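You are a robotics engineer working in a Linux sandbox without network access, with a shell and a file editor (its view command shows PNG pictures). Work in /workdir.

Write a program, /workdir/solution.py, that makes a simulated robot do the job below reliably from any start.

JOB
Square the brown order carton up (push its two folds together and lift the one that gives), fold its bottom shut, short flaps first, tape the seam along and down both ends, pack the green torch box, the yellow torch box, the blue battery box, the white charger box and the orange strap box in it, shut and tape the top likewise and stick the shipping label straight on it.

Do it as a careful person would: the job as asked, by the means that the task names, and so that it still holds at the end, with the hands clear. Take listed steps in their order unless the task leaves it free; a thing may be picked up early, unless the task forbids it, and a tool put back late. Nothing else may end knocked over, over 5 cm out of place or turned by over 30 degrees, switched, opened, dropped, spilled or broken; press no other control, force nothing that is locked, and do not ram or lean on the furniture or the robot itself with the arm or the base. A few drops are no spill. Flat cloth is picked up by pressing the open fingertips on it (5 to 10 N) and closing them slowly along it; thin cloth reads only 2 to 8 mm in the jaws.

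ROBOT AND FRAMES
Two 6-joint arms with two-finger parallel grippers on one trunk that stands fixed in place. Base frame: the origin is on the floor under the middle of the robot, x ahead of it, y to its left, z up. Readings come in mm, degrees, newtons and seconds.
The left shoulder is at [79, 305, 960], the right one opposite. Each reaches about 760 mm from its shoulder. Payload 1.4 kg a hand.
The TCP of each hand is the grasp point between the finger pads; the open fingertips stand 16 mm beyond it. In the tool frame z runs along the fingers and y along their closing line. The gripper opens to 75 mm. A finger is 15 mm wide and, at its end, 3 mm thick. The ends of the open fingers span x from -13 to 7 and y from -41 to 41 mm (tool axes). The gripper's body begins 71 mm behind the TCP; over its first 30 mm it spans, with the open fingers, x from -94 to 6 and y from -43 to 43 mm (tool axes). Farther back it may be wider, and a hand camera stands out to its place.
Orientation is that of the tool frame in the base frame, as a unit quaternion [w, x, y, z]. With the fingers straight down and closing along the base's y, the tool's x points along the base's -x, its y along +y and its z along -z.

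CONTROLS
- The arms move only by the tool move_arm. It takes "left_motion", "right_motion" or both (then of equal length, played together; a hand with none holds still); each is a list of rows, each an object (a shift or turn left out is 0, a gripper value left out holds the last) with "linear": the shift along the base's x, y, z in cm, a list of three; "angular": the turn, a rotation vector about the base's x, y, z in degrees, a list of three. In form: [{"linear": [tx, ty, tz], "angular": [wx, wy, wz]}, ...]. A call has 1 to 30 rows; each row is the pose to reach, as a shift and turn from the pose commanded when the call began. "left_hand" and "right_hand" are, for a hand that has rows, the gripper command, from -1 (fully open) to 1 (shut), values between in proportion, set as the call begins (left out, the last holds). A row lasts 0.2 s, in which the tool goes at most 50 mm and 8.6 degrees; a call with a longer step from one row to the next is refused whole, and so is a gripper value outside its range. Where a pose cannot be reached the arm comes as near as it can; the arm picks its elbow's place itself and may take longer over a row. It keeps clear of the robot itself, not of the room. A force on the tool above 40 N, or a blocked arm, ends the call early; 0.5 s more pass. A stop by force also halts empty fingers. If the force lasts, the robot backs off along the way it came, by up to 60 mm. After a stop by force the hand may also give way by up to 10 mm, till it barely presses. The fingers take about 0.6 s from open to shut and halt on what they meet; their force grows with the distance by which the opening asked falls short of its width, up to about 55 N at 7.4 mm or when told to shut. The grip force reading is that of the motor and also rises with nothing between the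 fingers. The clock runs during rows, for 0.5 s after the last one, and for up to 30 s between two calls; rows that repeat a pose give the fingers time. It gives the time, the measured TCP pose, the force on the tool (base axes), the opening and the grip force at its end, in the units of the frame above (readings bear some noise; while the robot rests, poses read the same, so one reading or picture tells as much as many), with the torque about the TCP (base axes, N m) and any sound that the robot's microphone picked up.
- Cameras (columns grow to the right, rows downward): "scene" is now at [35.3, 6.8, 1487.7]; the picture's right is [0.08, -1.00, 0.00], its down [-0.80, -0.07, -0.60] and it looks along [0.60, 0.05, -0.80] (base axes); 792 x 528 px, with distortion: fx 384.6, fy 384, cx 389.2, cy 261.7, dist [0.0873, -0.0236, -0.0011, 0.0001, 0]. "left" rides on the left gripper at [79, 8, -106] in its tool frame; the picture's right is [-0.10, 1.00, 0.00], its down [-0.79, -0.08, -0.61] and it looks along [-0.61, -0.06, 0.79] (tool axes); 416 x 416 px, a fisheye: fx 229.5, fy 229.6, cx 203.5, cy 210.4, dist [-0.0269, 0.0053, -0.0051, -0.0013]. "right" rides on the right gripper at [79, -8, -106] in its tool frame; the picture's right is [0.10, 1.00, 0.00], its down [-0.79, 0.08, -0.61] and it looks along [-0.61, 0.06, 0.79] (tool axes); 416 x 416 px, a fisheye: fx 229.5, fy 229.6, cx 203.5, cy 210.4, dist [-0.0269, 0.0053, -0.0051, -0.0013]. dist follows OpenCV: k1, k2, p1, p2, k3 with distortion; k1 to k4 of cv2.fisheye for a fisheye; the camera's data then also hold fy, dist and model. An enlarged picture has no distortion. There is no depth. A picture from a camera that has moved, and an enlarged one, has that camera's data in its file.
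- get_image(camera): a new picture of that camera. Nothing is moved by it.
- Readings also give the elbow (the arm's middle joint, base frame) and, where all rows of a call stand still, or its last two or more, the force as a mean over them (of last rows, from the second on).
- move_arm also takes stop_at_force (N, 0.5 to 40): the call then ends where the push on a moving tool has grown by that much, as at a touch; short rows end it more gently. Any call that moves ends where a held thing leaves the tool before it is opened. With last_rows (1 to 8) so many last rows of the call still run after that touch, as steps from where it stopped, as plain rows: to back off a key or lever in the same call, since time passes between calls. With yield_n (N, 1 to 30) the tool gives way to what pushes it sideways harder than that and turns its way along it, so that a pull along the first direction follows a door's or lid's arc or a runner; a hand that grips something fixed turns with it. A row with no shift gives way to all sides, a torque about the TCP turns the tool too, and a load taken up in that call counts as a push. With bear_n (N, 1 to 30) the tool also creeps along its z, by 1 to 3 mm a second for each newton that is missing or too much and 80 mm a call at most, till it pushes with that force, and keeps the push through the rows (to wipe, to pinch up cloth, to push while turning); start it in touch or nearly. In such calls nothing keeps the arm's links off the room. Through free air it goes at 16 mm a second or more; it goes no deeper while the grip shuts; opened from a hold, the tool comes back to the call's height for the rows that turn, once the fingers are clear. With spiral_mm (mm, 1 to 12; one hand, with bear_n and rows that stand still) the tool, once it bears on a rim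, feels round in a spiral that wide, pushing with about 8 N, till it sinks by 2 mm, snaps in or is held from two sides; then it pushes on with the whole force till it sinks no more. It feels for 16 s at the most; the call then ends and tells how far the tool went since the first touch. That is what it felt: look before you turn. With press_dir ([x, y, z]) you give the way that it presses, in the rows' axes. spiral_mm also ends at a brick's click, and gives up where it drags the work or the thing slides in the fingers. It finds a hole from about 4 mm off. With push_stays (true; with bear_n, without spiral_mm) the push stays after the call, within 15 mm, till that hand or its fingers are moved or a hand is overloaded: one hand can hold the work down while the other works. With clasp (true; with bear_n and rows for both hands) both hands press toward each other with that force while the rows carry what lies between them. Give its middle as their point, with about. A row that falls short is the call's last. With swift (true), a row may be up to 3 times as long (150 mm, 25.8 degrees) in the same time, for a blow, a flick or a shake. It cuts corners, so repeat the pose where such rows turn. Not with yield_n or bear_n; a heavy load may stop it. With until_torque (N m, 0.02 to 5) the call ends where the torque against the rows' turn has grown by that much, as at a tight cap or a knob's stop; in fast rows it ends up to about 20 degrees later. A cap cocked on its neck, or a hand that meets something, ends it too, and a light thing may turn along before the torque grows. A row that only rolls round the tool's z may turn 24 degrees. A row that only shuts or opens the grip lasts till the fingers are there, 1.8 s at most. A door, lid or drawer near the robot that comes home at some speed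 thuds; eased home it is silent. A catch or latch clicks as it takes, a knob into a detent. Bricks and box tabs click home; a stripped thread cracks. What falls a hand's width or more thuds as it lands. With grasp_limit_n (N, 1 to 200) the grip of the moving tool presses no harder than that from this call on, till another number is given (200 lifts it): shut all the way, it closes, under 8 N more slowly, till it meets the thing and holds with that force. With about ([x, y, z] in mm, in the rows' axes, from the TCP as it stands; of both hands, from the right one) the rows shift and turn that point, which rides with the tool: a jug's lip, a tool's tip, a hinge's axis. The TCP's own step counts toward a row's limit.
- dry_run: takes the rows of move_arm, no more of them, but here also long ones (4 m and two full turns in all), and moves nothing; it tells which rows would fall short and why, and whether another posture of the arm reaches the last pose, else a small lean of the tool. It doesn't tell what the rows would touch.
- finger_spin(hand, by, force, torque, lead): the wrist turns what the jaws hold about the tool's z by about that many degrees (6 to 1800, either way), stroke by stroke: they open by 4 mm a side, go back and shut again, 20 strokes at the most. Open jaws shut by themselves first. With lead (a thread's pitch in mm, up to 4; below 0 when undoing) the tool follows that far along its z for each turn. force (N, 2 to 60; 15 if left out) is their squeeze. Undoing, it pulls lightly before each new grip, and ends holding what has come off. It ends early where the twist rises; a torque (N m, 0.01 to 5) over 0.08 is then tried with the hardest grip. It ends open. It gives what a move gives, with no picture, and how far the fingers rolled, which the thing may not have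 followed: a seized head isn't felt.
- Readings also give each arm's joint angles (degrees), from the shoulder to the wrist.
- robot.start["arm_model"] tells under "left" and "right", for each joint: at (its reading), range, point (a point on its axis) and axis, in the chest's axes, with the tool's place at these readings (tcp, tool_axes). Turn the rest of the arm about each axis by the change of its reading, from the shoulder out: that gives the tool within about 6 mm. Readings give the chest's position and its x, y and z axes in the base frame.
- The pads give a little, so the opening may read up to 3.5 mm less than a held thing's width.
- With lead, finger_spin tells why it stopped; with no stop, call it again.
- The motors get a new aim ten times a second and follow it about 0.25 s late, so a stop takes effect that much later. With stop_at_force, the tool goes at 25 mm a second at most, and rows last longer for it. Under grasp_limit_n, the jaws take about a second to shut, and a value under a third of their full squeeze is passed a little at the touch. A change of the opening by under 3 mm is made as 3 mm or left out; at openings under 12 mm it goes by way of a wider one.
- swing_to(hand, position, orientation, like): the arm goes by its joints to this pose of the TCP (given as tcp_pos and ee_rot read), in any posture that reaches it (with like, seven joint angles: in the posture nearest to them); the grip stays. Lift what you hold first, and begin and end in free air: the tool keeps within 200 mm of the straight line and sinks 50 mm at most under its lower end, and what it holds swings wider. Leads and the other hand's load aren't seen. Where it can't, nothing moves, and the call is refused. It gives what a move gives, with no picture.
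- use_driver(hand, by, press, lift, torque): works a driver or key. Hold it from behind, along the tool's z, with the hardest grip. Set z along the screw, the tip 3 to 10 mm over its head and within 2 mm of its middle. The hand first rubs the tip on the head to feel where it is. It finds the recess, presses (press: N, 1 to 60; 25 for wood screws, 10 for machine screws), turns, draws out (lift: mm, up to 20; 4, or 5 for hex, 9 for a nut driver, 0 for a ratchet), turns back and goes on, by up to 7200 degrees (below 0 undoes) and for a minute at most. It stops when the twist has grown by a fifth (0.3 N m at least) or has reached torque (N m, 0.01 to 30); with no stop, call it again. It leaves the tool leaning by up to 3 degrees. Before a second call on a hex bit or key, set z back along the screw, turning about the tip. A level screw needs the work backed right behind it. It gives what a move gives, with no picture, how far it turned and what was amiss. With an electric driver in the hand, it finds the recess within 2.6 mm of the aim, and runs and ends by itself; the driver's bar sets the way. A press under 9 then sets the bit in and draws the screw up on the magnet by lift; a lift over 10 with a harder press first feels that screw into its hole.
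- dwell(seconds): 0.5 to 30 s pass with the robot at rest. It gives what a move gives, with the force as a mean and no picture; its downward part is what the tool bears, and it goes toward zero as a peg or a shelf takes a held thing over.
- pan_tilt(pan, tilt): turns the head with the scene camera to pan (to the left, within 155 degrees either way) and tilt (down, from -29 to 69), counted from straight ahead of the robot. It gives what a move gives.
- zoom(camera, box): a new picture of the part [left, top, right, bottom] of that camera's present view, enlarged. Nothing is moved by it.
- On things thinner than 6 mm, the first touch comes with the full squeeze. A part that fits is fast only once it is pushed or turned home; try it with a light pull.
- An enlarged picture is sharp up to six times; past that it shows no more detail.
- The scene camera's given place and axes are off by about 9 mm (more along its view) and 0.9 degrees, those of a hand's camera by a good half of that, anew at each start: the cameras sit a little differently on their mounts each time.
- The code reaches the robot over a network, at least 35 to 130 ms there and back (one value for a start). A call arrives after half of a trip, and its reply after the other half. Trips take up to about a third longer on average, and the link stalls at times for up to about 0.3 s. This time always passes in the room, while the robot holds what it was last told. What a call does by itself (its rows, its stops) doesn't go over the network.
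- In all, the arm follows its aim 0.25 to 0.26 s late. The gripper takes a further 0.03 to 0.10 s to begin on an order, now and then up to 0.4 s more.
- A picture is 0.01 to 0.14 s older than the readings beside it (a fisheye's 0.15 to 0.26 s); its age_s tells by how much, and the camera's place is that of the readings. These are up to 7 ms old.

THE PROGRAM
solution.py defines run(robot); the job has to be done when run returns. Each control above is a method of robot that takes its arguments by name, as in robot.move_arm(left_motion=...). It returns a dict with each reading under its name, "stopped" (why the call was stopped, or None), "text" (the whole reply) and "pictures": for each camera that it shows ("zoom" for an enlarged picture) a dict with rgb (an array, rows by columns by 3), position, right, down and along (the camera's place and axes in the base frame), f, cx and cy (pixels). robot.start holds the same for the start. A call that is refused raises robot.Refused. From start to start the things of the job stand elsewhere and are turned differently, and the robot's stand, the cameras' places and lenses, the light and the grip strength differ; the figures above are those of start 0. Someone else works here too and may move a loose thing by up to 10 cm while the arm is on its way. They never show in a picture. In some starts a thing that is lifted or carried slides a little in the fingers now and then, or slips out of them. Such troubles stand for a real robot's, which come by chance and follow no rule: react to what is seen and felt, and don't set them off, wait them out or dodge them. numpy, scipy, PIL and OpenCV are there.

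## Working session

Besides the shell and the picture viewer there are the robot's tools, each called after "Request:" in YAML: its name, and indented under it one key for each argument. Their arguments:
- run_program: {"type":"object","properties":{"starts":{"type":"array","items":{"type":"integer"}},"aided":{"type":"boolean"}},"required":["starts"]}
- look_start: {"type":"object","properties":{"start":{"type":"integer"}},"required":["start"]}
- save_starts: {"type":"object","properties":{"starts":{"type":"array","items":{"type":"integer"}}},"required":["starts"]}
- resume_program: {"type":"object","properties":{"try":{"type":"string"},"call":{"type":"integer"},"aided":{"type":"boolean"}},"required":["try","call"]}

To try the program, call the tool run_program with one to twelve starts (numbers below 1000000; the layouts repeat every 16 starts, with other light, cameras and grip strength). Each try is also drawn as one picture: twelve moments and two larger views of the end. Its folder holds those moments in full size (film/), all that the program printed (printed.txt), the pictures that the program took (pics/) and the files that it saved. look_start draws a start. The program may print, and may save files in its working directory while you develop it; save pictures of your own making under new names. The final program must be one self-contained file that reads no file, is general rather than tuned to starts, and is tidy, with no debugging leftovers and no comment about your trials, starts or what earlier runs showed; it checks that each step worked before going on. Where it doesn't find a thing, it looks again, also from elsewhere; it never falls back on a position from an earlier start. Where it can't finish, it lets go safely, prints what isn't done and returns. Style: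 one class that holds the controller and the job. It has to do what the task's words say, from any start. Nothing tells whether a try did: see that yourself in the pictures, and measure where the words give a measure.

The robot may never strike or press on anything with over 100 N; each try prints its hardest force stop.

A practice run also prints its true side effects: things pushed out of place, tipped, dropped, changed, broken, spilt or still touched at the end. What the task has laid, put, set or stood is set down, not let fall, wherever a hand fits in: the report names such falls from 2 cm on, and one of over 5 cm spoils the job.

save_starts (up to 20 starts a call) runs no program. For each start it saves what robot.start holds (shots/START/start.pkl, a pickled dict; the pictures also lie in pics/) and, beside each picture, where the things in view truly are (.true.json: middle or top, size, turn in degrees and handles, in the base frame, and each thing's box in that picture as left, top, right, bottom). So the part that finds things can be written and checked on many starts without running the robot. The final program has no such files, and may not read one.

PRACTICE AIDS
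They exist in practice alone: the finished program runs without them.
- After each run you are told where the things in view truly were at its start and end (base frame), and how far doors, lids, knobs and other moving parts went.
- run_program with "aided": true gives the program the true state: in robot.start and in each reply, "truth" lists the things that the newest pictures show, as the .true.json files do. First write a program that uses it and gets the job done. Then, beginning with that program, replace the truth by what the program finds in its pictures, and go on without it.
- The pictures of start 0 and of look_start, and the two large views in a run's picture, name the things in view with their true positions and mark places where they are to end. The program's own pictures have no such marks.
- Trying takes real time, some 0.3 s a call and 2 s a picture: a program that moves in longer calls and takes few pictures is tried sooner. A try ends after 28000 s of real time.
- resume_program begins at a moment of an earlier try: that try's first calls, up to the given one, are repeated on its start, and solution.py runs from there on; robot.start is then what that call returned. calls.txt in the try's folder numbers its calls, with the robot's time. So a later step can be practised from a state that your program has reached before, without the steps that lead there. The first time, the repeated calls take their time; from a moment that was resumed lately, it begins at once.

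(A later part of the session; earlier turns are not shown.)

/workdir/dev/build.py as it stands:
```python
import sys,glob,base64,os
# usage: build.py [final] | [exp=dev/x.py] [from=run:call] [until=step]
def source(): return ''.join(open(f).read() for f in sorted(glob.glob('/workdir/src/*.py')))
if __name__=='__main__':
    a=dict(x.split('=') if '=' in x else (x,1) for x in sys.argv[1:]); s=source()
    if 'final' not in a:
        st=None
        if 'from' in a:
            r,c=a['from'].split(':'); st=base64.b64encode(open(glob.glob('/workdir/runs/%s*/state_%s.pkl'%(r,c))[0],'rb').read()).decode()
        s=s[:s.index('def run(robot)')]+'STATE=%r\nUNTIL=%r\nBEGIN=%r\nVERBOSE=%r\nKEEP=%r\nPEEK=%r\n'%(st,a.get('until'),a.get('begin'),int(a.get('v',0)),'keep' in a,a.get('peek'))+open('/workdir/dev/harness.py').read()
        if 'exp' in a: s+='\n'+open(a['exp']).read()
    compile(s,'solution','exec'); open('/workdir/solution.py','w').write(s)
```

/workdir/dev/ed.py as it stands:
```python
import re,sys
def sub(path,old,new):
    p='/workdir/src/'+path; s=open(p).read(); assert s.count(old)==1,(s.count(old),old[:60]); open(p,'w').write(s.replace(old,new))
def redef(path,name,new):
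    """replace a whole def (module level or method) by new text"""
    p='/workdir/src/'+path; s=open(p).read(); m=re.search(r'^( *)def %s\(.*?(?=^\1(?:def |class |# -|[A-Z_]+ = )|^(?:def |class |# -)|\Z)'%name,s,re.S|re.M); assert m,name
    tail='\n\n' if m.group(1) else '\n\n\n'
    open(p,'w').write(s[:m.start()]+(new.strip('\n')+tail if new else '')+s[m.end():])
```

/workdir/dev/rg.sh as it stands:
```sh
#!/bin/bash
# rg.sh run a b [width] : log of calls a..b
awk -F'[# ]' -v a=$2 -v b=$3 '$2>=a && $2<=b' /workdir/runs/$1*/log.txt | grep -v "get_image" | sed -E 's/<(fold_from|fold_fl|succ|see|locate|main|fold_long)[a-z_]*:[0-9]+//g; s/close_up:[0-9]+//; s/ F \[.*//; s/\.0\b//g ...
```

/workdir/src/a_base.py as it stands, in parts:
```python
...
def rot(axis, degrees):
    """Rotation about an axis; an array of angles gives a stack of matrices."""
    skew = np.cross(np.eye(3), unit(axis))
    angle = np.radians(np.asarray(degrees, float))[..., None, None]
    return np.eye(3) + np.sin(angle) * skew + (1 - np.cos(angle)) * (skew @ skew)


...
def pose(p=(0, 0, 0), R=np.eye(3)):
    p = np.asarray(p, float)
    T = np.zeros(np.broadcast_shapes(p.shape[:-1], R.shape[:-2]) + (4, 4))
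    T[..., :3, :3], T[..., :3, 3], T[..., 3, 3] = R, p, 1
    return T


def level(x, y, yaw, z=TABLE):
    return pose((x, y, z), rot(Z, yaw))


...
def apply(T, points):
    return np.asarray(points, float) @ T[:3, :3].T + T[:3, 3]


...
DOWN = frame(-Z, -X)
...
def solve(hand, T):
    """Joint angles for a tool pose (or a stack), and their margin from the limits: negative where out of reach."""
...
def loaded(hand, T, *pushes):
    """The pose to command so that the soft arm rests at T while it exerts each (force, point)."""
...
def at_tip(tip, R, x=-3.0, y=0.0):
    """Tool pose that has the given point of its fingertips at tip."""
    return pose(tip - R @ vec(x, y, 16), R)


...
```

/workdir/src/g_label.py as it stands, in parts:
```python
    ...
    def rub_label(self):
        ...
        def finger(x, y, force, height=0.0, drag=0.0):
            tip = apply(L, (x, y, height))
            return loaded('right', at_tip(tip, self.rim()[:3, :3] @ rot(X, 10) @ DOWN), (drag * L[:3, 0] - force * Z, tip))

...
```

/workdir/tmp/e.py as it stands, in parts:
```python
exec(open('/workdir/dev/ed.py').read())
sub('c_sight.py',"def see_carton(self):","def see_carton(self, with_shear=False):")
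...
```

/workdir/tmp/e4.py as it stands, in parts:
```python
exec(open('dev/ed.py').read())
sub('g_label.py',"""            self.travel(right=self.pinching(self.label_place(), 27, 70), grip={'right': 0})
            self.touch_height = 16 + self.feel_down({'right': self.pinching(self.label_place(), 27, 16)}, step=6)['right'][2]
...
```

```bash
cd /workdir; cat > tmp/rb.py <<'E'
exec(open('/workdir/dev/off.py').read())
for place in ((435,0,-0.6),(455,45,8),(460,78,15)):
  rim=level(*place,838.5); L=rim@pose((-45,0,2),rot(Z,90))
  for lean,slew,tilt in ((10,0,0),(22,0,0),(22,-20,0),(22,-20,8),(25,-25,0),(20,-30,0),(28,-20,0)):
    o=[]
    for x,y,d in ((58,-29,3.5),(58,0,3.5),(-58,29,-3.5)):
        tip=apply(L,(x,y,0)); T=at_tip(tip,rim[:3,:3]@rot(Z,slew)@rot(X,lean)@rot(Y,-tilt)@DOWN); C=loaded('right',T,(d*L[:3,0]-6*Z,tip)); q,m=solve('right',C); o.append('%s m%.0f'%(q.round().astype(int),m))
    print(place,lean,slew,tilt,*o)
E
python3 tmp/rb.py; grep -h "see_carton" runs/162_start1*/log.txt | tail -0; for s in 176 178 179 182 184 185 187 188 189 190 191; do grep see_carton runs/162_start$s/log.txt | tail -1 | cut -c1-50; done
```

```text
(435, 0, -0.6) 10 0 0 [40 65 37 70 81 41] m8 [42 56 55 61 82 43] m23 [31 33 95 52 86 32] m36
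(435, 0, -0.6) 22 0 0 [37 54 62 51 73 39] m32 [39 47 74 45 73 41] m43 [ 26  29 104  42  76  28] m46
(435, 0, -0.6) 22 -20 0 [38 45 78 40 78 60] m48 [40 40 87 36 79 62] m52 [ 27  23 114  33  81  49] m55
(435, 0, -0.6) 22 -20 8 [40 41 85 33 85 63] m55 [43 36 93 30 86 65] m53 [ 30  18 121  27  87  53] m54
(435, 0, -0.6) 25 -25 0 [38 42 85 33 79 65] m53 [40 37 94 29 79 67] m51 [ 26  20 120  28  80  54] m55
(435, 0, -0.6) 20 -30 0 [39 44 80 40 82 70] m48 [41 39 88 36 83 72] m46 [ 28  21 116  33  85  60] m55
(435, 0, -0.6) 28 -20 0 [37 42 87 30 75 59] m58 [39 37 95 27 76 62] m56 [ 25  21 120  26  77  48] m55
(455, 45, 8) 10 0 0 [42 76 14 85 82 34] m-23 [44 75 14 85 82 36] m-7 [33 45 75 60 86 25] m28
(455, 45, 8) 22 0 0 [40 79 15 76 71 33] m0 [41 62 48 59 72 35] m16 [29 41 85 51 75 22] m37
(455, 45, 8) 22 -20 0 [40 58 54 52 76 54] m22 [42 51 68 45 77 55] m40 [29 34 97 40 79 42] m48
(455, 45, 8) 22 -20 8 [43 52 67 42 83 57] m38 [44 45 77 37 83 58] m51 [ 31  28 106  32  85  46] m56
(455, 45, 8) 25 -25 0 [40 53 65 43 76 59] m36 [42 47 77 38 77 60] m50 [ 28  31 103  34  79  47] m54
(455, 45, 8) 20 -30 0 [41 56 59 50 80 64] m27 [43 49 71 44 81 66] m44 [ 30  32 100  39  83  53] m49
(455, 45, 8) 28 -20 0 [39 53 66 41 73 54] m37 [41 47 78 36 73 55] m52 [ 27  32 103  33  75  42] m55
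(460, 78, 15) 10 0 0 [44 77 14 85 81 30] m-41 [46 76 14 85 81 31] m-23 [35 54 60 67 85 20] m21
(460, 78, 15) 22 0 0 [41 77 14 79 70 28] m-23 [44 79 15 77 71 30] m0 [31 50 69 58 75 17] m30
(460, 78, 15) 22 -20 0 [43 73 26 67 75 49] m2 [44 59 53 54 75 50] m21 [30 41 85 46 78 37] m42
(460, 78, 15) 22 -20 8 [45 60 52 50 81 52] m20 [46 52 66 43 81 53] m37 [32 35 95 36 83 41] m52
(460, 78, 15) 25 -25 0 [42 63 48 53 74 54] m16 [44 54 64 45 75 55] m34 [30 38 91 40 77 42] m48
(460, 78, 15) 20 -30 0 [44 67 38 61 79 59] m8 [45 56 58 51 79 61] m26 [31 39 89 44 82 48] m44
(460, 78, 15) 28 -20 0 [41 63 48 51 71 49] m16 [43 54 65 43 71 50] m35 [29 39 91 39 73 37] m49
#658 see_carton [450.4   1.2   1.1] 88.7 ('err', a
#607 see_carton [449.5  60.8   2.4] 89.7 ('err', a
#580 see_carton [431.2   8.7   8.8] 91.6 ('err', a
#647 see_carton [436.2   0.9  -3.6] 90.4 ('err', a
#660 see_carton [447.9   5.1   0.8] 92.8 ('err', a
#601 see_carton [464.    9.7  16.7] 91.0 ('err', a
#610 see_carton [455.3   8.8  -3.6] 91.6 ('err', a
#612 see_carton [463.8   4.    1.8] 92.8 ('err', a
#757 see_carton [455.2  32.2   0.3] 90.2 ('err', a
#602 see_carton [467.9  -0.7  13.8] 88.2 ('err', a
#665 see_carton [457.7   9.4   3.9] 90.4 ('err', a
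```

```bash
cd /workdir; cat > tmp/e1.py <<'E'
exec(open('/workdir/dev/ed.py').read())
sub('g_label.py',"self.rim()[:3, :3] @ rot(X, 10) @ DOWN)","self.rim()[:3, :3] @ rot(Z, -20) @ rot(X, 22) @ DOWN)")
E
python3 tmp/e1.py; python3 dev/build.py from=162_start180:217 begin=6 until=7
```

```text
(no output)
```

Request:
resume_program:
  try: "162_start180"
  call: 217
  aided: true

```text
start 180: the program ran to its end; ended at 492 s after 34 calls; force stops 0; side effects: none; picture: runs/163_start180/film.png
truly, at the start (base frame, mm): green torch box middle [758.0, 443.0, 776.0], turned -66.0 degrees; brown order carton inside top [467.0, 76.0, 833.0], turned -86.0 degrees; yellow torch box middle [676.0, 406.0, 776.0], turned -66.0 degrees; blue battery box middle [582.0, 420.0, 759.0], turned -66.0 degrees; white charger box middle [625.0, 325.0, 765.0], turned -66.0 degrees; orange strap box middle [539.0, 344.0, 760.0], turned -66.0 degrees; shipping label middle [552.0, -481.0, 823.0], turned -97.0 degrees; brown order carton back bottom flap middle [430.0, -108.0, 752.0], turned to 0.0 degrees (shut 90.0, open 0.0); brown order carton front bottom flap middle [416.0, 71.0, 742.0], turned to 0.0 degrees (shut 90.0, open 0.0); brown order carton left bottom flap middle [417.0, 107.0, 749.0], turned to 0.0 degrees (shut 90.0, open 0.0); brown order carton back wall middle [523.0, -101.0, 752.0], turned to 178.0 degrees (shut 90.0, open 0.0); brown order carton left wall middle [507.0, 114.0, 749.0], turned to 2.0 degrees (shut 90.0, open 0.0); brown order carton back top flap middle [617.0, -93.0, 752.0], turned to 0.0 degrees (shut 90.0, open 0.0); brown order carton front top flap middle [603.0, 86.0, 742.0], turned to 0.0 degrees (shut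 90.0, open 0.0); brown order carton left top flap middle [596.0, 121.0, 749.0], turned to 0.0 degrees (shut 90.0, open 0.0)
truly, at the end (base frame, mm): brown order carton middle [485.0, 71.0, 790.0], turned -89.0 degrees; green torch box middle [758.0, 443.0, 776.0], turned -66.0 degrees; brown order carton inside top [393.0, 70.0, 748.0], turned -89.0 degrees; yellow torch box middle [676.0, 406.0, 776.0], turned -66.0 degrees; blue battery box middle [582.0, 420.0, 759.0], turned -66.0 degrees; white charger box middle [625.0, 325.0, 765.0], turned -66.0 degrees; orange strap box middle [539.0, 344.0, 760.0], turned -66.0 degrees; shipping label middle [552.0, -481.0, 823.0], turned -97.0 degrees; brown order carton left wall middle [391.0, 197.0, 790.0], turned to 90.1 degrees (shut 90.0, open 0.0); brown order carton right wall middle [395.0, -57.0, 790.0], turned to 90.1 degrees (shut 90.0, open 0.0); brown order carton right top flap middle [396.0, -57.0, 880.0], turned to -0.0 degrees (shut 90.0, open 0.0); brown order carton left top flap middle [391.0, 197.0, 880.0], turned to 0.0 degrees (shut 90.0, open 0.0); brown order carton left bottom flap middle [391.0, 151.0, 746.0], turned to 89.8 degrees (shut 90.0, open 0.0); brown order carton right bottom flap middle [395.0, -11.0, 746.0], turned to 89.8 degrees (shut 90.0, open 0.0); brown order carton back bottom flap middle [347.0, 69.0, 742.0], turned to 89.9 degrees (shut 90.0, open 0.0); brown order carton front bottom flap middle [439.0, 71.0, 742.0], turned to 90.1 degrees (shut 90.0, open 0.0)
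truly, parts that move: brown order carton back bottom flap turns from 90 (shut) to 0 (open) degrees: 0 at the start, -15.9 to 90.3 on the way, 89.9 at the end; brown order carton front bottom flap turns from 90 (shut) to 0 (open) degrees: 0 at the start, -14.2 to 90.3 on the way, 90.1 at the end; brown order carton left bottom flap turns from 90 (shut) to 0 (open) degrees: 0 at the start, 0 to 107.4 on the way, 89.8 at the end; brown order carton back wall turns from 90 (shut) to 0 (open) degrees: 178 at the start, 45 to 178 on the way, 89.9 at the end; brown order carton left wall turns from 90 (shut) to 0 (open) degrees: 2 at the start, 2 to 135 on the way, 90.1 at the end; brown order carton back top flap turns from 90 (shut) to 0 (open) degrees: 0 at the start, -0.9 to 16.3 on the way, 5.5 at the end; brown order carton front top flap turns from 90 (shut) to 0 (open) degrees: 0 at the start, -1.5 to 5.6 on the way, 0 at the end; brown order carton left top flap turns from 90 (shut) to 0 (open) degrees: 0 at the start, 0 to 0 on the way, 0 at the end
The carton is packed, taped and labelled.
#249 END step 7 t=489 cpu=8
```

```bash
cd /workdir; bash dev/rg.sh 163_start180 217 249 150 | grep -v "travel:"; python3 dev/build.py from=162_start189:619 begin=16
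```

```text
#217 STEP 6 turn it upright t=417
#218 zoom 366 -4 879 -89 90 
#218 see_carton 461.2 -2.8 1.1 90 err 3.7 -0.4 -0.8 0.1 0
#221 zoom 366 -4 879 -89 90 kbf 90.1 fbf 90.3 lbf 90 ltf 0 lw 90.2 rbf 90 rtf -0 
#221 see_carton 461.2 -2.3 1. 90 err 3.2 -0.3 -0.8 0.1 90.2
#222 carry_carton:1309<stand_carton:1343 l p 461.4 164.9 879. lag -6.7 -26.1 9.7
#222 carry_carton:1309<stand_carton:1343 r p 466.8 -169.1 867.4 lag -7.3 25. 5.6
#224 carry_carton:1310<stand_carton:1343 l p 381.9 164.7 846.7 lag 4.1 -17.6 -8.5
#224 carry_carton:1310<stand_carton:1343 r p 382.5 -170.3 844.4 lag 3.5 23.6 -7.1
#225 carry_carton:1311<stand_carton:1343 l p 383.4 166.9 837.1 lag 1.9 -6.7 -5.4
#225 carry_carton:1311<stand_carton:1343 r p 383. -171.1 837.4 lag 2.2 11.1 -6.8
#226 carry_carton:1312<stand_carton:1343 l p 383.2 198.3 839.1 lag 1.9 0.3 2.6
#226 carry_carton:1312<stand_carton:1343 r p 384.5 -197.3 837.7 lag 0.7 -1.2 2.9
#227 zoom 290 -4 879 -89 90 kbf 90 fbf 90.2 lbf 89.9 ltf 0 lw 90.2 rbf 89.9 rtf -0 
#227 see_carton 428.9 -1.5 1.3 90 err 46.9 0. -45.5 -0.1 90.2
#228 zoom 290 -4 879 -89 90 kbf 90 fbf 90.2 lbf 89.9 ltf 0 lw 90.2 rbf 89.9 rtf -0 
#228 see_carton 384.4 -2.5 1.5 90 err 2.4 -1. -0.8 0.2 90.2
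#229 zoom 290 -4 879 -89 90 kbf 90 fbf 90.2 lbf 89.9 ltf 0 lw 90.2 rbf 89.9 rtf -0 
#229 see_carton 384.1 -2.5 1.6 90 err 2.1 -1. -0.8 0.2 90.2
#232 zoom 290 -4 879 -89 90 kbf 90 fbf 90.2 lbf 89.9 ltf 0 lw 90.2 rbf 89.9 rtf -0 
#232 see_carton 384.2 -2.5 1.3 90 err 2.2 -1. -0.8 -0 90.2
#233 carry_carton:1309<stand_carton:1343 l p 372.4 164.4 880.3 lag -6.5 -30.4 15. 
#233 carry_carton:1309<stand_carton:1343 r p 378.9 -167.8 867. lag -7.8 26.8 10.1
#235 carry_carton:1310<stand_carton:1343 l p 387.9 167.7 842.9 lag -1.9 -28.5 9.3
#235 carry_carton:1310<stand_carton:1343 r p 385.6 -167.1 843.7 lag 0.4 27.7 8.4
#236 carry_carton:1311<stand_carton:1343 l p 386.4 168.9 841.8 lag -1.6 -8.9 1.1
#236 carry_carton:1311<stand_carton:1343 r p 384.6 -169.3 842.4 lag 0.3 9.3 0.4
#237 carry_carton:1312<stand_carton:1343 l p 383.5 197.5 851.1 lag 1.4 1. 1.5
#237 carry_carton:1312<stand_carton:1343 r p 384. -196.6 851.5 lag 0.8 -1.9 1.2
#238 zoom 404 1 925 -88 180 kbf 89.9 fbf 90.1 ftf 0 lbf 89.9 ltf 0 lw 90.1 rtf -0 
#238 see_carton 405.4 0. 1.9 90 err 1.9 -1. 0.5 0.3 90.1
#239 zoom 404 1 925 -88 180 kbf 89.9 fbf 90.1 ftf 0 lbf 89.9 ltf 0 lw 90.1 rtf -0 
#239 see_carton 405.4 0. 1.9 90 err 1.9 -1. 0.5 0.3 90.1
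#242 zoom 404 1 925 -88 180 kbf 89.9 fbf 90.1 lbf 89.9 ltf 0 lw 90.1 rtf -0 
#242 see_carton 405.4 -0.1 1.8 90 err 1.9 -1.1 0.5 0.2 90.1
#243 carry_carton:1309<stand_carton:1343 l p 389.7 166.5 850.6 lag -4.3 -23.1 10. 
#243 carry_carton:1309<stand_carton:1343 r p 397.2 -166.8 836.2 lag -4.1 21.1 7.6
#245 carry_carton:1310<stand_carton:1343 l p 385.3 237.8 800.8 lag -0.4 -21.2 7.9
#245 carry_carton:1310<stand_carton:1343 r p 385.5 -98. 802.8 lag 1.2 21.5 6.7
#246 carry_carton:1311<stand_carton:1343 l p 384.2 239. 797.5 lag 0.2 -9.2 4.9
#246 carry_carton:1311<stand_carton:1343 r p 386.5 -99.3 799.7 lag -1. 9.6 3.1
#247 carry_carton:1312<stand_carton:1343 l p 383.8 267. 809.4 lag 1.1 1.6 2.7
#247 carry_carton:1312<stand_carton:1343 r p 384.8 -128.1 810.5 lag 0. -0.4 1.7
#248 zoom 485 71 790 -89 90 kbf 89.9 fbf 90.1 lbf 89.8 ltf 0 lw 90.1 rbf 89.8 rtf -0 
#248 see_carton 394.5 70.1 1. 90 err 1.5 0.1 0. 0.1 90.1
#249 zoom 485 71 790 -89 90 kbf 89.9 fbf 90.1 lbf 89.8 ltf 0 lw 90.1 rbf 89.8 rtf -0 
#249 see_carton 394.6 70. 1. 90 err 1.6 -0. 0. 0.1 90.1
#249 END step 7 t=489 cpu=8
```

Request:
resume_program:
  try: "162_start189"
  call: 619
  aided: true

```text
start 189: the program ran to its end; ended at 1357 s after 40 calls; force stops 0; side effects: none; picture: runs/164_start189/film.png
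truly, at the start (base frame, mm): green torch box middle [682.0, 429.0, 776.0], turned -109.0 degrees; brown order carton inside top [452.0, 130.0, 833.0], turned -95.0 degrees; yellow torch box middle [597.0, 459.0, 776.0], turned -109.0 degrees; blue battery box middle [539.0, 534.0, 759.0], turned -109.0 degrees; white charger box middle [505.0, 436.0, 765.0], turned -109.0 degrees; orange strap box middle [456.0, 508.0, 760.0], turned -109.0 degrees; shipping label middle [628.0, -420.0, 823.0], turned -91.0 degrees; brown order carton back bottom flap middle [386.0, -45.0, 752.0], turned to 0.0 degrees (shut 90.0, open 0.0); brown order carton right bottom flap middle [387.0, -80.0, 745.0], turned to -0.0 degrees (shut 90.0, open 0.0); brown order carton front bottom flap middle [401.0, 134.0, 742.0], turned to 0.0 degrees (shut 90.0, open 0.0); brown order carton left bottom flap middle [407.0, 169.0, 749.0], turned to 0.0 degrees (shut 90.0, open 0.0); brown order carton back wall middle [480.0, -52.0, 752.0], turned to 178.0 degrees (shut 90.0, open 0.0); brown order carton left wall middle [497.0, 162.0, 749.0], turned to 2.0 degrees (shut 90.0, open 0.0); brown order carton back top flap middle [573.0, -60.0, 752.0], turned to 0.0 degrees (shut 90.0, open 0.0); brown order carton front top flap middle [588.0, 119.0, 742.0], turned to 0.0 degrees (shut 90.0, open 0.0); brown order carton left top flap middle [587.0, 155.0, 749.0], turned to 0.0 degrees (shut 90.0, open 0.0)
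truly, at the end (base frame, mm): green torch box middle [495.0, 13.0, 775.0], turned -91.0 degrees; brown order carton inside top [433.0, 0.0, 748.0], turned -91.0 degrees; yellow torch box middle [372.0, -31.0, 775.0], turned 89.0 degrees; blue battery box middle [435.0, -51.0, 758.0], turned 94.0 degrees; white charger box middle [437.0, 43.0, 764.0], turned 91.0 degrees; orange strap box middle [433.0, -50.0, 781.0], turned 95.0 degrees; shipping label middle [393.0, 1.0, 840.0], turned -1.0 degrees
truly, parts that move: brown order carton back bottom flap turns from 90 (shut) to 0 (open) degrees: 0 at the start, -14.8 to 90.3 on the way, 90 at the end; brown order carton right bottom flap turns from 90 (shut) to 0 (open) degrees: -0 at the start, -0 to 119.6 on the way, 89.7 at the end; brown order carton front bottom flap turns from 90 (shut) to 0 (open) degrees: 0 at the start, -9.8 to 90.3 on the way, 90 at the end; brown order carton left bottom flap turns from 90 (shut) to 0 (open) degrees: 0 at the start, 0 to 100.9 on the way, 89.7 at the end; brown order carton back wall turns from 90 (shut) to 0 (open) degrees: 178 at the start, 47.3 to 178 on the way, 90 at the end; brown order carton left wall turns from 90 (shut) to 0 (open) degrees: 2 at the start, 2 to 132.7 on the way, 90 at the end; brown order carton back top flap turns from 90 (shut) to 0 (open) degrees: 0 at the start, -10.2 to 90.3 on the way, 90.3 at the end; brown order carton front top flap turns from 90 (shut) to 0 (open) degrees: 0 at the start, -13.9 to 90.3 on the way, 89.9 at the end
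The carton is packed, taped and labelled.
#657 END step 17 t=1354 cpu=3
```

```bash
cd /workdir; bash dev/rg.sh 164_start189 625 657 150 | grep -v "travel:" | sed -n '8,14p;20,32p'; python3 dev/build.py final; cat > tmp/lint.py <<'E'
import ast,re,collections
s=open('/workdir/solution.py').read(); t=ast.parse(s)
words=collections.Counter(re.findall(r'[A-Za-z_]\w*',s))
for n in ast.walk(t):
    if isinstance(n,(ast.FunctionDef,ast.ClassDef)) and words[n.name]<2: print('unused def',n.name)
    if isinstance(n,(ast.FunctionDef,)):
        used={x.id for x in ast.walk(n) if isinstance(x,ast.Name) and isinstance(x.ctx,ast.Load)}
        for a in n.args.args:
            if a.arg not in used and a.arg!='self': print('unused arg',n.name,a.arg)
        for x in ast.walk(n):
            if isinstance(x,ast.Name) and isinstance(x.ctx,ast.Store) and x.id not in used and x.id!='_': print('unused local',n.name,x.id)
for n in t.body:
    if isinstance(n,ast.Assign):
        for x in ast.walk(n):
            if isinstance(x,ast.Name) and isinstance(x.ctx,ast.Store) and words[x.id]<2: print('unused const',x.id)
    if isinstance(n,(ast.Import,ast.ImportFrom)):
        for a in n.names:
            if words[a.asname or a.name]<2: print('unused import',a.name)
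for a in set(re.findall(r'self\.(\w+) = ',s)):
    if len(re.findall(r'self\.%s\b(?! = )'%a,s))<1: print('attr never read',a)
print(len(s.split('\n')),'lines; longest',max(map(len,s.split('\n'))))
E
python3 tmp/lint.py; sed -n 1,62p src/a_base.py; cat src/f_pack.py
```

```text
#632 rub_label:2160 r p 384.5 -41.9 867.6 lag 3.7 -2.4 -0.8
#633 rub_label:2162 r p 389.3 -5.9 865.1 lag -12.2 -14.6 -33.4
#634 rub_label:2164 r p 393.1 44.2 866.8 lag -11.4 12.2 -29.3
#635 rub_label:2164 r p 393.7 -49.9 864.6 lag -22.2 -44.6 -36.5
#636 rub_label:2165 r p 387.7 -57.1 866.7 lag -0.1 -5.2 0. 
#637 rub_label:2162 r p 403.5 -6.8 864.9 lag -11.5 -13.7 -33.9
#638 rub_label:2164 r p 408.7 42. 866.4 lag -12.6 14.5 -29.7
#644 rub_label:2165 r p 370.4 -58.8 866.8 lag 2.3 -3.1 -0. 
#645 rub_label:2162 r p 417.7 -6.4 864.5 lag -11.8 -14.2 -34.2
#646 rub_label:2164 r p 421.6 40.2 866.5 lag -11.9 16.4 -30.7
#647 rub_label:2164 r p 422.5 -51.1 864.1 lag -21.4 -44.1 -37.3
#648 rub_label:2165 r p 415.9 -58.2 866.2 lag 0.7 -4.8 0.6
#649 rub_label:2162 r p 366. -7.2 866.2 lag -18. -13.2 -33.3
#650 rub_label:2164 r p 365. 43.2 867.1 lag -11.3 13.3 -27.9
#651 rub_label:2164 r p 365.5 -49.9 865.2 lag -23.7 -44.1 -36.1
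#652 rub_label:2165 r p 360.1 -56.2 867.5 lag -1.6 -5.4 -0.8
#653 rub_label:2166 l p 435.4 118.1 890.9 lag 1.1 -0.6 3.3
#653 rub_label:2166 r p 386.6 -56.9 906. lag 1. -2.2 -1.2
#656 zoom 525 -1 790 -91 90 
#656 see_carton 435.3 0.3 -0.7 90.2 err 1.7 -0.3 0. 0.3 0
unused def __init__
2226 lines; longest 155
"""Sets up, packs, tapes and labels an order carton with two arms.

Lengths are in mm, angles in degrees and forces in N. Poses are 4 x 4 matrices in the base frame.
A solid is a (pose, half sizes) pair; beads are rows of (x, y, z, radius).
"""
import contextlib
import functools
import itertools
import re

import cv2
import numpy as np
from scipy.optimize import least_squares, minimize
from scipy.spatial.transform import Rotation

X, Y, Z = np.eye(3)
TABLE = 740.0
BOARD_TOP = TABLE + 8.0

# The arms
HANDS = ('left', 'right')
SIDE = {'left': 1.0, 'right': -1.0}
OTHER = {'left': 'right', 'right': 'left'}
LEFT_SHOULDER = np.array([60.0, 300.0, 960.0])
JOINT_LOW = np.array([-148.0, -88.0, 2.0, -88.0, 2.0, -118.0])
JOINT_HIGH = np.array([173.0, 118.0, 175.0, 88.0, 178.0, 118.0])
JOINT_STIFFNESS = np.array([80.0, 80.0, 80.0, 10.0, 10.0, 10.0])  # N m per radian
PARKED = np.array([-75.0, 0.0, 88.0, 80.0, 90.0, -20.0])
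ALOFT = np.array([-25.0, -10.0, 55.0, 60.0, 90.0, 0.0])
WRIST_TO_TCP = np.array([44.0, 0.0, 166.3])
FULL_OPENING = 75.0
LOAD_SAG = {'left': 10.0, 'right': 38.0}  # how far a box, and the tape gun, hang below their commanded places
LONGEST_LAG = 100.0  # an arm that stays much farther behind its command counts as blocked

# The carton, between its creases
LENGTH, WIDTH, DEPTH, FLAP, CARD = 250.0, 180.0, 96.5, 90.0, 3.5
OPEN, SHUT = (0.0,) * 4, (90.0,) * 4  # angles of the near, far, left and right flap
SPLAYED, BENT, HALF_SHUT = (-2.0, -2.0, 0.0, 0.0), (-2.0, -2.0, 40.0, 40.0), (55.0, 55.0, 85.0, 85.0)
ASTRIDE_SEAM = 60.0  # the jaws' opening with a finger on each long flap

GOODS = {'green': (172.0, 56.0, 56.0), 'yellow': (172.0, 56.0, 56.0), 'blue': (72.0, 40.0, 22.0),
         'white': (70.0, 40.0, 34.0), 'orange': (66.0, 36.0, 24.0)}
TORCHES, SMALL_GOODS = ('green', 'yellow'), ('blue', 'white', 'orange')
BOX_SQUEEZE = 14.0  # a full squeeze would crush a box

# The label, and its profiles from the pinched end on: distance from its middle and height
LABEL_SIZE = (114.0, 76.0)
LABEL_HEIGHT = BOARD_TOP + 75.0
PINCH_DEPTH = 14.0
FLAT = ((-57, 0), (57, 0))
LANDED = ((-57, 9), (-35, 3), (-5, 0), (57, 0))
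LANDING = ((-56, 29), (-22, 15), (18, 4), (55, 0))

# The tape gun, in a frame at its middle with x toward the roller and z up as it lies
GUN_HEIGHT = BOARD_TOP + 29.0
GUN_WEIGHT = 4.5
GUN_CENTROID = np.array([12.0, 0.0, 0.0])
ROLLER = np.array([141.5, -50.5, 0.0])
AT_WALL = LENGTH / 2 + CARD + 12.0  # how far the roller's axis is from the carton's middle on an end wall
TAIL = 64.0  # how far the roller goes down an end wall
HIGH_SLANT, LOW_SLANT = 14.0, 7.0  # grips for the carton standing on its flaps, and on its bottom

    # ------------------------------------------------------------ packing

    def plan_grip(self, colour, B, offset, obstacles):
        """The most upright way to take a box at B: the tool's pose, its lean along the box and its opening. None if there is none."""
        size = GOODS[colour]
        opening = min(FULL_OPENING, size[1] + 26)
        tilts = np.linspace(-11, 11, 9)  # jaws that are tilted more only wedge on a box's edges
        options = sorted(itertools.product((0, 180), (0, -7, 7, -14, 14), tilts), key=lambda option: abs(option[1]) + abs(option[2]))
        grips = np.array([B @ pose(R=rot(Z, flip)) @ box_grip(size, offset, lean, tilt) for flip, lean, tilt in options])
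        rooms = [self.room('left', poses, obstacles, opening) + 6 for poses in (grips, grips @ pose(-55 * Z))]
        margins = [solve('left', poses)[1] for poses in (shifted(grips, -15 * Z), shifted(grips, 25 * Z) @ pose(-45 * Z))]
        for wanted in (4, 1):
            for T, (_, lean, _), room in zip(grips, options, np.min(rooms + margins, 0)):
                if room > wanted:
                    return T, lean, opening
        return None

    def neighbours(self, colour):
        """The boxes on the table that are of the same kind: fingers that take a torch box stay above the small ones."""
        return [other for other in (TORCHES if colour in TORCHES else SMALL_GOODS) if other != colour and other in self.solids]

    def clearing_move(self, colour, offset):
        """Which box to slide, and how, to bring a box within reach and leave room for the fingers beside it."""
        B, names = self.poses[colour], self.neighbours(colour)
        inward = unit((LEFT_SHOULDER - B[:3, 3]) * (1, 1, 0))
        reach = next((distance for distance in range(0, 150, 5) if self.plan_grip(colour, shifted(B, distance * inward), offset, [])), 150)
        nearest_x = corners(self.solids['order board'])[0][:, 0].min()
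        for distance, name, axis, sign in itertools.product(() if reach else (20, 35, 55, 80), (colour, *names), (0, 1), (1, -1)):
            shift = sign * distance * self.poses[name][:3, axis]
            moved = {**self.poses, name: shifted(self.poses[name], shift)}
            if shift @ inward < -0.3 * distance or moved[name][0, 3] < nearest_x and shift[0] < -10:
                continue
            if gap_to_solids(placed(moved[name], box_beads(GOODS[name])), self.obstacles(name, 'order board'), floor=0) > -6 and self.plan_grip(
                    colour, moved[colour], offset, [solid(moved[other], (0, 0, 0), np.add(GOODS[other], 8)) for other in names]):
                return name, shift
        return colour, (reach + (12 if reach and colour in TORCHES else 30)) * inward

    def make_way(self, colour, shift):
        """Slide on ahead the boxes that a box's shift would run into, or leave no room for a finger beside."""
        B, distance = self.poses[colour], np.linalg.norm(shift)
        shares = np.linspace(0, 1, int(distance / 4) + 2)
        swept = placed(shifted(B, shares[:, None] * shift), box_beads(GOODS[colour]))
        for other in GOODS:
            if other in self.solids and (self.poses[other] - B)[:3, 3] @ shift > 25 * distance:
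                gaps = gap_to_solids(swept, self.solids[other], floor=0)
                tight = gaps < min(gaps[0] - 1, (22 if other in TORCHES else 14) if other in self.neighbours(colour) else 0)
                if tight[:-2].any():
                    self.slide_box(other, (1 - shares[tight.argmax()]) * shift)

    def slide_box(self, colour, shift):
        """Hook the shut fingers behind a box and draw it along. Where they cannot get behind it, they draw it a little by its top."""
        self.make_way(colour, shift)
        self.see_box(colour)
        B, size, back = self.poses[colour], np.array(GOODS[colour]), -unit(shift)
        edge = np.min(size[:2] / 2 / (np.abs(back @ B[:3, :2]) + 1e-6))
        obstacles, options = self.obstacles(colour, 'order board'), []
        for beyond, slant, side in itertools.product((9, 5, 0, -5, -14), range(20, 72, 4), (1, -1)):
            tip = B[:3, 3] + (edge + beyond) * back + (size[2] / 2 - max(0, beyond) / 2) * Z
            T = at_tip(tip, frame(back * np.tan(np.radians(slant)) - Z, side * np.cross(Z, back)))
            room = self.room('left', np.array([T, shifted(T, 30 * Z), shifted(T, shift / 3)]), obstacles, 0).min()
            options.append((1.5 * min(room, 6) + beyond - 0.1 * slant - 99 * (room < -3), beyond, T, tip))
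        merit, beyond, T, tip = max(options, key=lambda option: option[0])
        if merit < -50:
            raise RuntimeError(f'the {colour} box is out of reach')
        distance, press = (np.linalg.norm(shift), -2.2 * Z) if beyond >= 5 else (min(np.linalg.norm(shift), 35), -3.5 * Z)
        self.travel(left=shifted(T, 30 * Z), grip={'left': 0})
        self.go(left=[T, loaded('left', T, (press, tip))], step=10, rest=2)
        start, pull = self.tool('left'), 0.0
        for _ in range(3):
            lacking = distance + 3 + (self.tool('left') - start)[:3, 3] @ back
            if lacking > 3:
                pull += min(lacking, 25) if pull else lacking
                self.go(left=loaded('left', shifted(T, -pull * back), (press - 2 * back, tip - pull * back)), step=8, rest=2)
        self.go(left=[shifted(T, (5 - distance) * back + height * Z) for height in (0, 50)], step=20)
        self.set_box(colour, shifted(B, -distance * back))
        self.park('left')
        self.see_box(colour)

    def close_on(self, colour, T):
        """Bring the open jaws down round a box and shut them. The height of a small box's grip is felt from what it lies on."""
        size, up = GOODS[colour], -T[:3, 2]
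        if colour in TORCHES:
            if self.descend('left', T, 45 * up) > 16:
                return False
        else:
            rise = size[2] - 11 - self.opening['left'] / 2 * abs(T[2, 1])
            higher = self.descend('left', shifted(T, -rise * up), (rise + 35) * up, beyond=12)
            self.go(left=shifted(T, (higher + 2) * up), step=8, rest=2)
        self.grip('left', 0, rest=8, grasp_limit_n=BOX_SQUEEZE)
        return self.width('left') > min(size) - 6

    def take_box(self, colour, offset):
        """Returns the tool's lean along the box."""
        size, misses, aimed_at = GOODS[colour], 0, pose()
        for attempt in range(10):
            for other in self.neighbours(colour) if attempt else ():
                self.see_box(other)
            view = self.see_box(colour)
            B = self.poses[colour]
            plan = self.plan_grip(colour, B, offset, self.obstacles(colour, 'order board', *(SMALL_GOODS if colour in TORCHES else ())))
            if plan is None:
                self.slide_box(*self.clearing_move(colour, offset))
                continue
            T, lean, opening = plan
            T = shifted(T, (0, 9, -9)[misses % 3] * B[:3, 1])
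            self.travel(left=T @ pose(-55 * Z), grip={'left': opening})
            seen_there_again, aimed_at = rows_between(aimed_at, B, 4, 4) < 1, B
            if not seen_there_again and self.box_has_moved(colour, view):
                self.park('left')
                continue
            if self.close_on(colour, T):
                self.box_taken_at = self.tool('left')
                self.go(left=shifted(T, 15 * Z), step=5, rest=3)
                if self.width('left') > min(size) - 6:
                    self.load['left'] = placed(inverse(box_grip(size, offset, lean)), box_beads(size))
                    del self.solids[colour]
                    self.go(left=shifted(T, 25 * Z) @ pose(-45 * Z), step=15)
                    return lean
            misses += 1
            self.grip('left', opening)
            self.go(left=T @ pose(-55 * Z))
            self.park('left')
        raise RuntimeError(f'the {colour} box could not be taken')

    def put_box_back(self):
        T = self.box_taken_at
        self.travel(left=shifted(T, 25 * Z) @ pose(-45 * Z), step=28)
        self.go(left=[shifted(T, 15 * Z), T], step=10, rest=3)
        self.load['left'] = None
        self.grip('left', min(self.width('left') + 16, FULL_OPENING))
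        self.go(left=T @ pose(-55 * Z))

    def floor(self):
        """Frame in the middle of the upright carton's floor, with x along the carton and y toward the robot."""
        return level(*self.place, TABLE + 2 * CARD + 0.5) @ pose(R=rot(Z, 90))

    def entry(self, T):
        """The way down between the flaps, in the middle of the carton, toward the tool's pose T."""
        floor = self.floor()
        middle = shifted(T, -0.7 * floor[:3, 1] * (floor[:3, 1] @ (T - floor)[:3, 3]) - T[2, 3] * Z)
        return [within_reach('left', shifted(middle, height * Z), -floor[:3, 0]) for height in (1000, 960, 920, 885)]

    def roomiest(self, poses):
        """Of the left tool's poses in the carton, the one that keeps the hand and wrist farthest from the flaps."""
        beads = self.beads('left', solve('left', np.array(poses))[0], 45)[:, UPPER_BEADS:]
        high = np.flatnonzero(beads[0, :, 2] > TABLE + DEPTH)
        return poses[gap_to_solids(beads[:, high], self.carton_at()).argmax()]

    def set_in(self, T, beyond, gap):
        """Set the left hand's box down in the carton with the tool at about T, and open the jaws by gap."""
        way, across = self.entry(T), self.floor()[:3, 1]
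        self.travel(left=way[0], step=30)
        self.go(left=way[1:], step=20, rest=0)
        for shift in (0, 8, -8, 16, -16):
            if self.descend('left', shifted(T, shift * across), 72 * Z, beyond) < 12 + beyond:
                self.go(left=shifted(self.aim['left'], -0.6 * min(self.lag('left')[2] + 3, 0) * Z), step=8)
                self.load['left'] = None
                self.grip('left', self.width('left') + gap)
                if self.width('left') < self.opening['left'] - 1.2:
                    self.grip('left', self.width('left') - 2)
                return
        raise RuntimeError('something is in the way in the carton')

    def push_to_wall(self, side):
        """Feel the top of the torch box just set in, and push it to its wall. Returns the frame of the lane beside it."""
        def fingers(y, z):
            return floor @ at_tip(vec(5, side * y, z), rot(X, -7 * (side < 0)) @ frame(-Z, X))

        floor, (_, width, height) = self.floor(), GOODS['green']
        outward = side * floor[:3, 1]
        self.go(left=shifted(self.aim['left'], 55 * Z), step=15, rest=0)
        self.grip('left', 0, rest=2)
        higher = self.descend('left', fingers(35, height), 28 * Z, beyond=12)
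        if abs(higher) > 18:
            raise RuntimeError('the torch box does not lie flat in the carton')
        floor = shifted(floor, higher * Z)
        self.go(left=fingers(35, height + 20), step=15, rest=0)
        for y in (-8, 0, -16, 8):
            if self.descend('left', fingers(y, height - 22), 42 * Z) < 13:
                self.go(left=shifted(self.aim['left'], (40 - y) * outward), step=6, rest=2)
                face = outward @ (apply(self.tool('left'), (0, 0, 12)) - floor[:3, 3]) + 4
                self.go(left=shifted(self.aim['left'], -20 * outward), step=10, rest=0)
                return shifted(floor, outward * (face - (WIDTH - CARD) / 2 + width))
        raise RuntimeError('the torch boxes lie askew')

    def pack_box(self, colour):
        """The torch boxes go along the walls, blue and white in the lane between them, and orange on top of blue."""
        if colour in self.packed:
            return
        size, lane = GOODS[colour], None
        side = 1 if colour in ('yellow', 'white') else -1
        self.park()
        lean = self.take_box(colour, 0 if colour in TORCHES else 18 * side)
        self.see_carton()
        if colour in TORCHES:
            hold = box_grip(size, 0, lean, -7 * (side < 0))
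            self.set_in(self.roomiest([self.floor() @ pose((x, 35 * side, size[2] / 2)) @ hold for x in range(-25, 26, 5)]), 12, 12)
            self.packed.append(colour)
            lane = self.push_to_wall(side)
        else:
            # The fingers thicken upward, so they stop short of the floor in order not to wedge in the lane.
            height = {'blue': 36, 'white': 41, 'orange': 53}[colour]
            tcp = self.floor() @ self.middle_lane @ pose((23 * side, 0, height))
            self.set_in(self.roomiest([tcp @ pose(R=rot(Y, lean) @ frame(-Z, X)) for lean in range(-12, 13, 2)]), 0, 5)
            self.packed.append(colour)
        self.go(left=shifted(self.aim['left'], 55 * Z), step=15, rest=2)
        if self.lag('left')[2] > 14:
            self.grip('left', max(0, self.width('left') - 6))
        self.go(left=self.entry(self.aim['left'])[::-1], step=25)
        self.park('left')
        self.grip('left', 40, rest=1, grasp_limit_n=200)
        self.see_carton()
        if lane is not None:
            self.middle_lane = inverse(self.floor()) @ lane
```

```bash
cd /workdir; python3 dev/build.py final; cp -r src bak/src_165; cp solution.py bak/final_165.py
```

```text
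(no output)
```

Request:
run_program:
  starts: [1008,1009,1010,1011,1012,1013,1014,1015,1020,1021,1022,1023]
  aided: false

```text
start 1008: the program ran to its end; ended at 1233 s after 616 calls; force stops 0; side effects: none; picture: runs/165_start1008/film.png
truly, at the start (base frame, mm): green torch box middle [663.0, 458.0, 776.0], turned -79.0 degrees; brown order carton inside top [474.0, 136.0, 833.0], turned -100.0 degrees; yellow torch box middle [574.0, 441.0, 776.0], turned -79.0 degrees; blue battery box middle [486.0, 476.0, 759.0], turned -79.0 degrees; white charger box middle [506.0, 374.0, 765.0], turned -79.0 degrees; orange strap box middle [427.0, 412.0, 760.0], turned -79.0 degrees; shipping label middle [631.0, -421.0, 823.0], turned -92.0 degrees; brown order carton back bottom flap middle [393.0, -33.0, 752.0], turned to 0.0 degrees (shut 90.0, open 0.0); brown order carton right bottom flap middle [391.0, -68.0, 745.0], turned to -0.0 degrees (shut 90.0, open 0.0); brown order carton back wall middle [485.0, -49.0, 752.0], turned to 178.0 degrees (shut 90.0, open 0.0); brown order carton front bottom flap middle [423.0, 144.0, 742.0], turned to 0.0 degrees (shut 90.0, open 0.0); brown order carton left bottom flap middle [433.0, 178.0, 749.0], turned to 0.0 degrees (shut 90.0, open 0.0); brown order carton left wall middle [522.0, 163.0, 749.0], turned to 2.0 degrees (shut 90.0, open 0.0); brown order carton back top flap middle [578.0, -65.0, 752.0], turned to 0.0 degrees (shut 90.0, open 0.0); brown order carton front top flap middle [608.0, 113.0, 742.0], turned to 0.0 degrees (shut 90.0, open 0.0); brown order carton left top flap middle [610.0, 148.0, 749.0], turned to 0.0 degrees (shut 90.0, open 0.0)
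truly, at the end (base frame, mm): brown order carton middle [542.0, 32.0, 790.0], turned -79.0 degrees; green torch box middle [514.0, 21.0, 775.0], turned 101.0 degrees; brown order carton inside top [452.0, 14.0, 748.0], turned -79.0 degrees; yellow torch box middle [393.0, -6.0, 775.0], turned 101.0 degrees; blue battery box middle [467.0, -27.0, 758.0], turned 110.0 degrees; white charger box middle [444.0, 57.0, 764.0], turned 101.0 degrees; orange strap box middle [464.0, -34.0, 781.0], turned -77.0 degrees; shipping label middle [407.0, 6.0, 840.0], turned 11.0 degrees
truly, parts that move: brown order carton back bottom flap turns from 90 (shut) to 0 (open) degrees: 0 at the start, -15 to 90.3 on the way, 90 at the end; brown order carton right bottom flap turns from 90 (shut) to 0 (open) degrees: -0 at the start, -0 to 107.8 on the way, 89.7 at the end; brown order carton back wall turns from 90 (shut) to 0 (open) degrees: 178 at the start, 45 to 178 on the way, 89.7 at the end; brown order carton front bottom flap turns from 90 (shut) to 0 (open) degrees: 0 at the start, -11.8 to 90.3 on the way, 90 at the end; brown order carton left bottom flap turns from 90 (shut) to 0 (open) degrees: 0 at the start, 0 to 102.6 on the way, 89.7 at the end; brown order carton left wall turns from 90 (shut) to 0 (open) degrees: 2 at the start, 2 to 135 on the way, 90.3 at the end; brown order carton back top flap turns from 90 (shut) to 0 (open) degrees: 0 at the start, -12.4 to 90.3 on the way, 90.3 at the end; brown order carton front top flap turns from 90 (shut) to 0 (open) degrees: 0 at the start, -14.3 to 90.3 on the way, 89.8 at the end
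The carton is packed, taped and labelled.

start 1009: the program ran to its end; ended at 1251 s after 634 calls; force stops 0; side effects: none; picture: runs/165_start1009/film.png
truly, at the start (base frame, mm): green torch box middle [487.0, 437.0, 776.0], turned 117.0 degrees; brown order carton inside top [349.0, 174.0, 833.0], turned -83.0 degrees; yellow torch box middle [568.0, 477.0, 776.0], turned 117.0 degrees; blue battery box middle [662.0, 467.0, 759.0], turned 117.0 degrees; white charger box middle [616.0, 560.0, 765.0], turned 117.0 degrees; orange strap box middle [702.0, 544.0, 760.0], turned 117.0 degrees; shipping label middle [542.0, -360.0, 823.0], turned -85.0 degrees; brown order carton back bottom flap middle [321.0, -12.0, 752.0], turned to 0.0 degrees (shut 90.0, open 0.0); brown order carton back wall middle [414.0, 1.0, 752.0], turned to 178.0 degrees (shut 90.0, open 0.0); brown order carton front bottom flap middle [298.0, 167.0, 742.0], turned to 0.0 degrees (shut 90.0, open 0.0); brown order carton left bottom flap middle [297.0, 202.0, 749.0], turned to 0.0 degrees (shut 90.0, open 0.0); brown order carton left wall middle [387.0, 214.0, 749.0], turned to 2.0 degrees (shut 90.0, open 0.0); brown order carton back top flap middle [507.0, 13.0, 752.0], turned to 0.0 degrees (shut 90.0, open 0.0); brown order carton front top flap middle [484.0, 191.0, 742.0], turned to 0.0 degrees (shut 90.0, open 0.0); brown order carton left top flap middle [476.0, 225.0, 749.0], turned to 0.0 degrees (shut 90.0, open 0.0); red tape gun middle [462.0, -212.0, 777.0], turned 5.0 degrees
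truly, at the end (base frame, mm): brown order carton middle [527.0, 8.0, 790.0], turned -85.0 degrees; green torch box middle [499.0, -13.0, 775.0], turned 95.0 degrees; brown order carton inside top [436.0, 0.0, 748.0], turned -85.0 degrees; yellow torch box middle [376.0, -14.0, 775.0], turned -85.0 degrees; shipping label middle [395.0, -2.0, 840.0], turned 4.0 degrees
truly, parts that move: brown order carton back bottom flap turns from 90 (shut) to 0 (open) degrees: 0 at the start, -15.3 to 90.3 on the way, 90 at the end; brown order carton back wall turns from 90 (shut) to 0 (open) degrees: 178 at the start, 45 to 178 on the way, 88.8 at the end; brown order carton front bottom flap turns from 90 (shut) to 0 (open) degrees: 0 at the start, -12.2 to 90.3 on the way, 90 at the end; brown order carton left bottom flap turns from 90 (shut) to 0 (open) degrees: 0 at the start, 0 to 102.5 on the way, 89.7 at the end; brown order carton left wall turns from 90 (shut) to 0 (open) degrees: 2 at the start, 2 to 135 on the way, 91.2 at the end; brown order carton back top flap turns from 90 (shut) to 0 (open) degrees: 0 at the start, -12.4 to 90.3 on the way, 90.3 at the end; brown order carton front top flap turns from 90 (shut) to 0 (open) degrees: 0 at the start, -13 to 90.3 on the way, 89.8 at the end; brown order carton left top flap turns from 90 (shut) to 0 (open) degrees: 0 at the start, 0 to 99.3 on the way, 90 at the end
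Trouble in trying to pack the yellow box: stopped in row 14 (left hand): the held thing left the tool; the commanded pose is now the measured one
The carton is packed, taped and labelled.

start 1010: the program ran to its end; ended at 1204 s after 593 calls; force stops 0; side effects: none; picture: runs/165_start1010/film.png
truly, at the start (base frame, mm): green torch box middle [382.0, 493.0, 776.0], turned 100.0 degrees; brown order carton inside top [408.0, 226.0, 833.0], turned -80.0 degrees; yellow torch box middle [471.0, 509.0, 776.0], turned 100.0 degrees; blue battery box middle [559.0, 472.0, 759.0], turned 100.0 degrees; white charger box middle [540.0, 575.0, 765.0], turned 100.0 degrees; orange strap box middle [618.0, 536.0, 760.0], turned 100.0 degrees; shipping label middle [568.0, -322.0, 823.0], turned -95.0 degrees; brown order carton back bottom flap middle [388.0, 40.0, 752.0], turned to 0.0 degrees (shut 90.0, open 0.0); brown order carton back wall middle [480.0, 56.0, 752.0], turned to 178.0 degrees (shut 90.0, open 0.0); brown order carton front bottom flap middle [357.0, 217.0, 742.0], turned to 0.0 degrees (shut 90.0, open 0.0); brown order carton left bottom flap middle [355.0, 252.0, 749.0], turned to 0.0 degrees (shut 90.0, open 0.0); red tape gun middle [515.0, -161.0, 777.0], turned -5.0 degrees; brown order carton back top flap middle [573.0, 72.0, 752.0], turned to 0.0 degrees (shut 90.0, open 0.0); brown order carton left wall middle [443.0, 268.0, 749.0], turned to 2.0 degrees (shut 90.0, open 0.0); packing tools board middle [509.0, -247.0, 744.0], turned -95.0 degrees; order board middle [500.0, 515.0, 744.0], turned 100.0 degrees
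truly, at the end (base frame, mm): brown order carton middle [535.0, 60.0, 790.0], turned -89.0 degrees; green torch box middle [505.0, 61.0, 775.0], turned 91.0 degrees; brown order carton inside top [443.0, 58.0, 748.0], turned -89.0 degrees; yellow torch box middle [381.0, 56.0, 775.0], turned 91.0 degrees; blue battery box middle [442.0, 17.0, 758.0], turned 92.0 degrees; white charger box middle [442.0, 106.0, 764.0], turned 91.0 degrees; orange strap box middle [441.0, 15.0, 781.0], turned 94.0 degrees; shipping label middle [403.0, 57.0, 840.0], turned 3.0 degrees
truly, parts that move: brown order carton back bottom flap turns from 90 (shut) to 0 (open) degrees: 0 at the start, -14.3 to 90.3 on the way, 90 at the end; brown order carton back wall turns from 90 (shut) to 0 (open) degrees: 178 at the start, 45 to 178 on the way, 88.9 at the end; brown order carton front bottom flap turns from 90 (shut) to 0 (open) degrees: 0 at the start, -12.1 to 90.3 on the way, 90 at the end; brown order carton left bottom flap turns from 90 (shut) to 0 (open) degrees: 0 at the start, 0 to 105.2 on the way, 89.7 at the end; brown order carton back top flap turns from 90 (shut) to 0 (open) degrees: 0 at the start, -11.8 to 90.3 on the way, 90.3 at the end; brown order carton left wall turns from 90 (shut) to 0 (open) degrees: 2 at the start, 2 to 135 on the way, 91.1 at the end; brown order carton front top flap turns from 90 (shut) to 0 (open) degrees: 0 at the start, -15.2 to 90.3 on the way, 89.8 at the end; brown order carton left top flap turns from 90 (shut) to 0 (open) degrees: 0 at the start, 0 to 98.4 on the way, 90 at the end
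The carton is packed, taped and labelled.

start 1011: the program ran to its end; ended at 1156 s after 588 calls; force stops 0; side effects: none; picture: runs/165_start1011/film.png
truly, at the start (base frame, mm): green torch box middle [641.0, 411.0, 776.0], turned -104.0 degrees; brown order carton inside top [487.0, 130.0, 833.0], turned -90.0 degrees; yellow torch box middle [554.0, 433.0, 776.0], turned -104.0 degrees; blue battery box middle [489.0, 503.0, 759.0], turned -104.0 degrees; white charger box middle [464.0, 402.0, 765.0], turned -104.0 degrees; orange strap box middle [409.0, 469.0, 760.0], turned -104.0 degrees; shipping label middle [625.0, -410.0, 823.0], turned -90.0 degrees; brown order carton back bottom flap middle [436.0, -50.0, 752.0], turned to 0.0 degrees (shut 90.0, open 0.0); brown order carton front bottom flap middle [436.0, 130.0, 742.0], turned to 0.0 degrees (shut 90.0, open 0.0); brown order carton left bottom flap middle [440.0, 165.0, 749.0], turned to 0.0 degrees (shut 90.0, open 0.0); brown order carton back wall middle [529.0, -50.0, 752.0], turned to 178.0 degrees (shut 90.0, open 0.0); brown order carton left wall middle [529.0, 165.0, 749.0], turned to 2.0 degrees (shut 90.0, open 0.0); brown order carton back top flap middle [623.0, -50.0, 752.0], turned to 0.0 degrees (shut 90.0, open 0.0); brown order carton front top flap middle [623.0, 130.0, 742.0], turned to 0.0 degrees (shut 90.0, open 0.0); brown order carton left top flap middle [619.0, 165.0, 749.0], turned to 0.0 degrees (shut 90.0, open 0.0); red tape gun middle [559.0, -255.0, 777.0], turned 0.0 degrees
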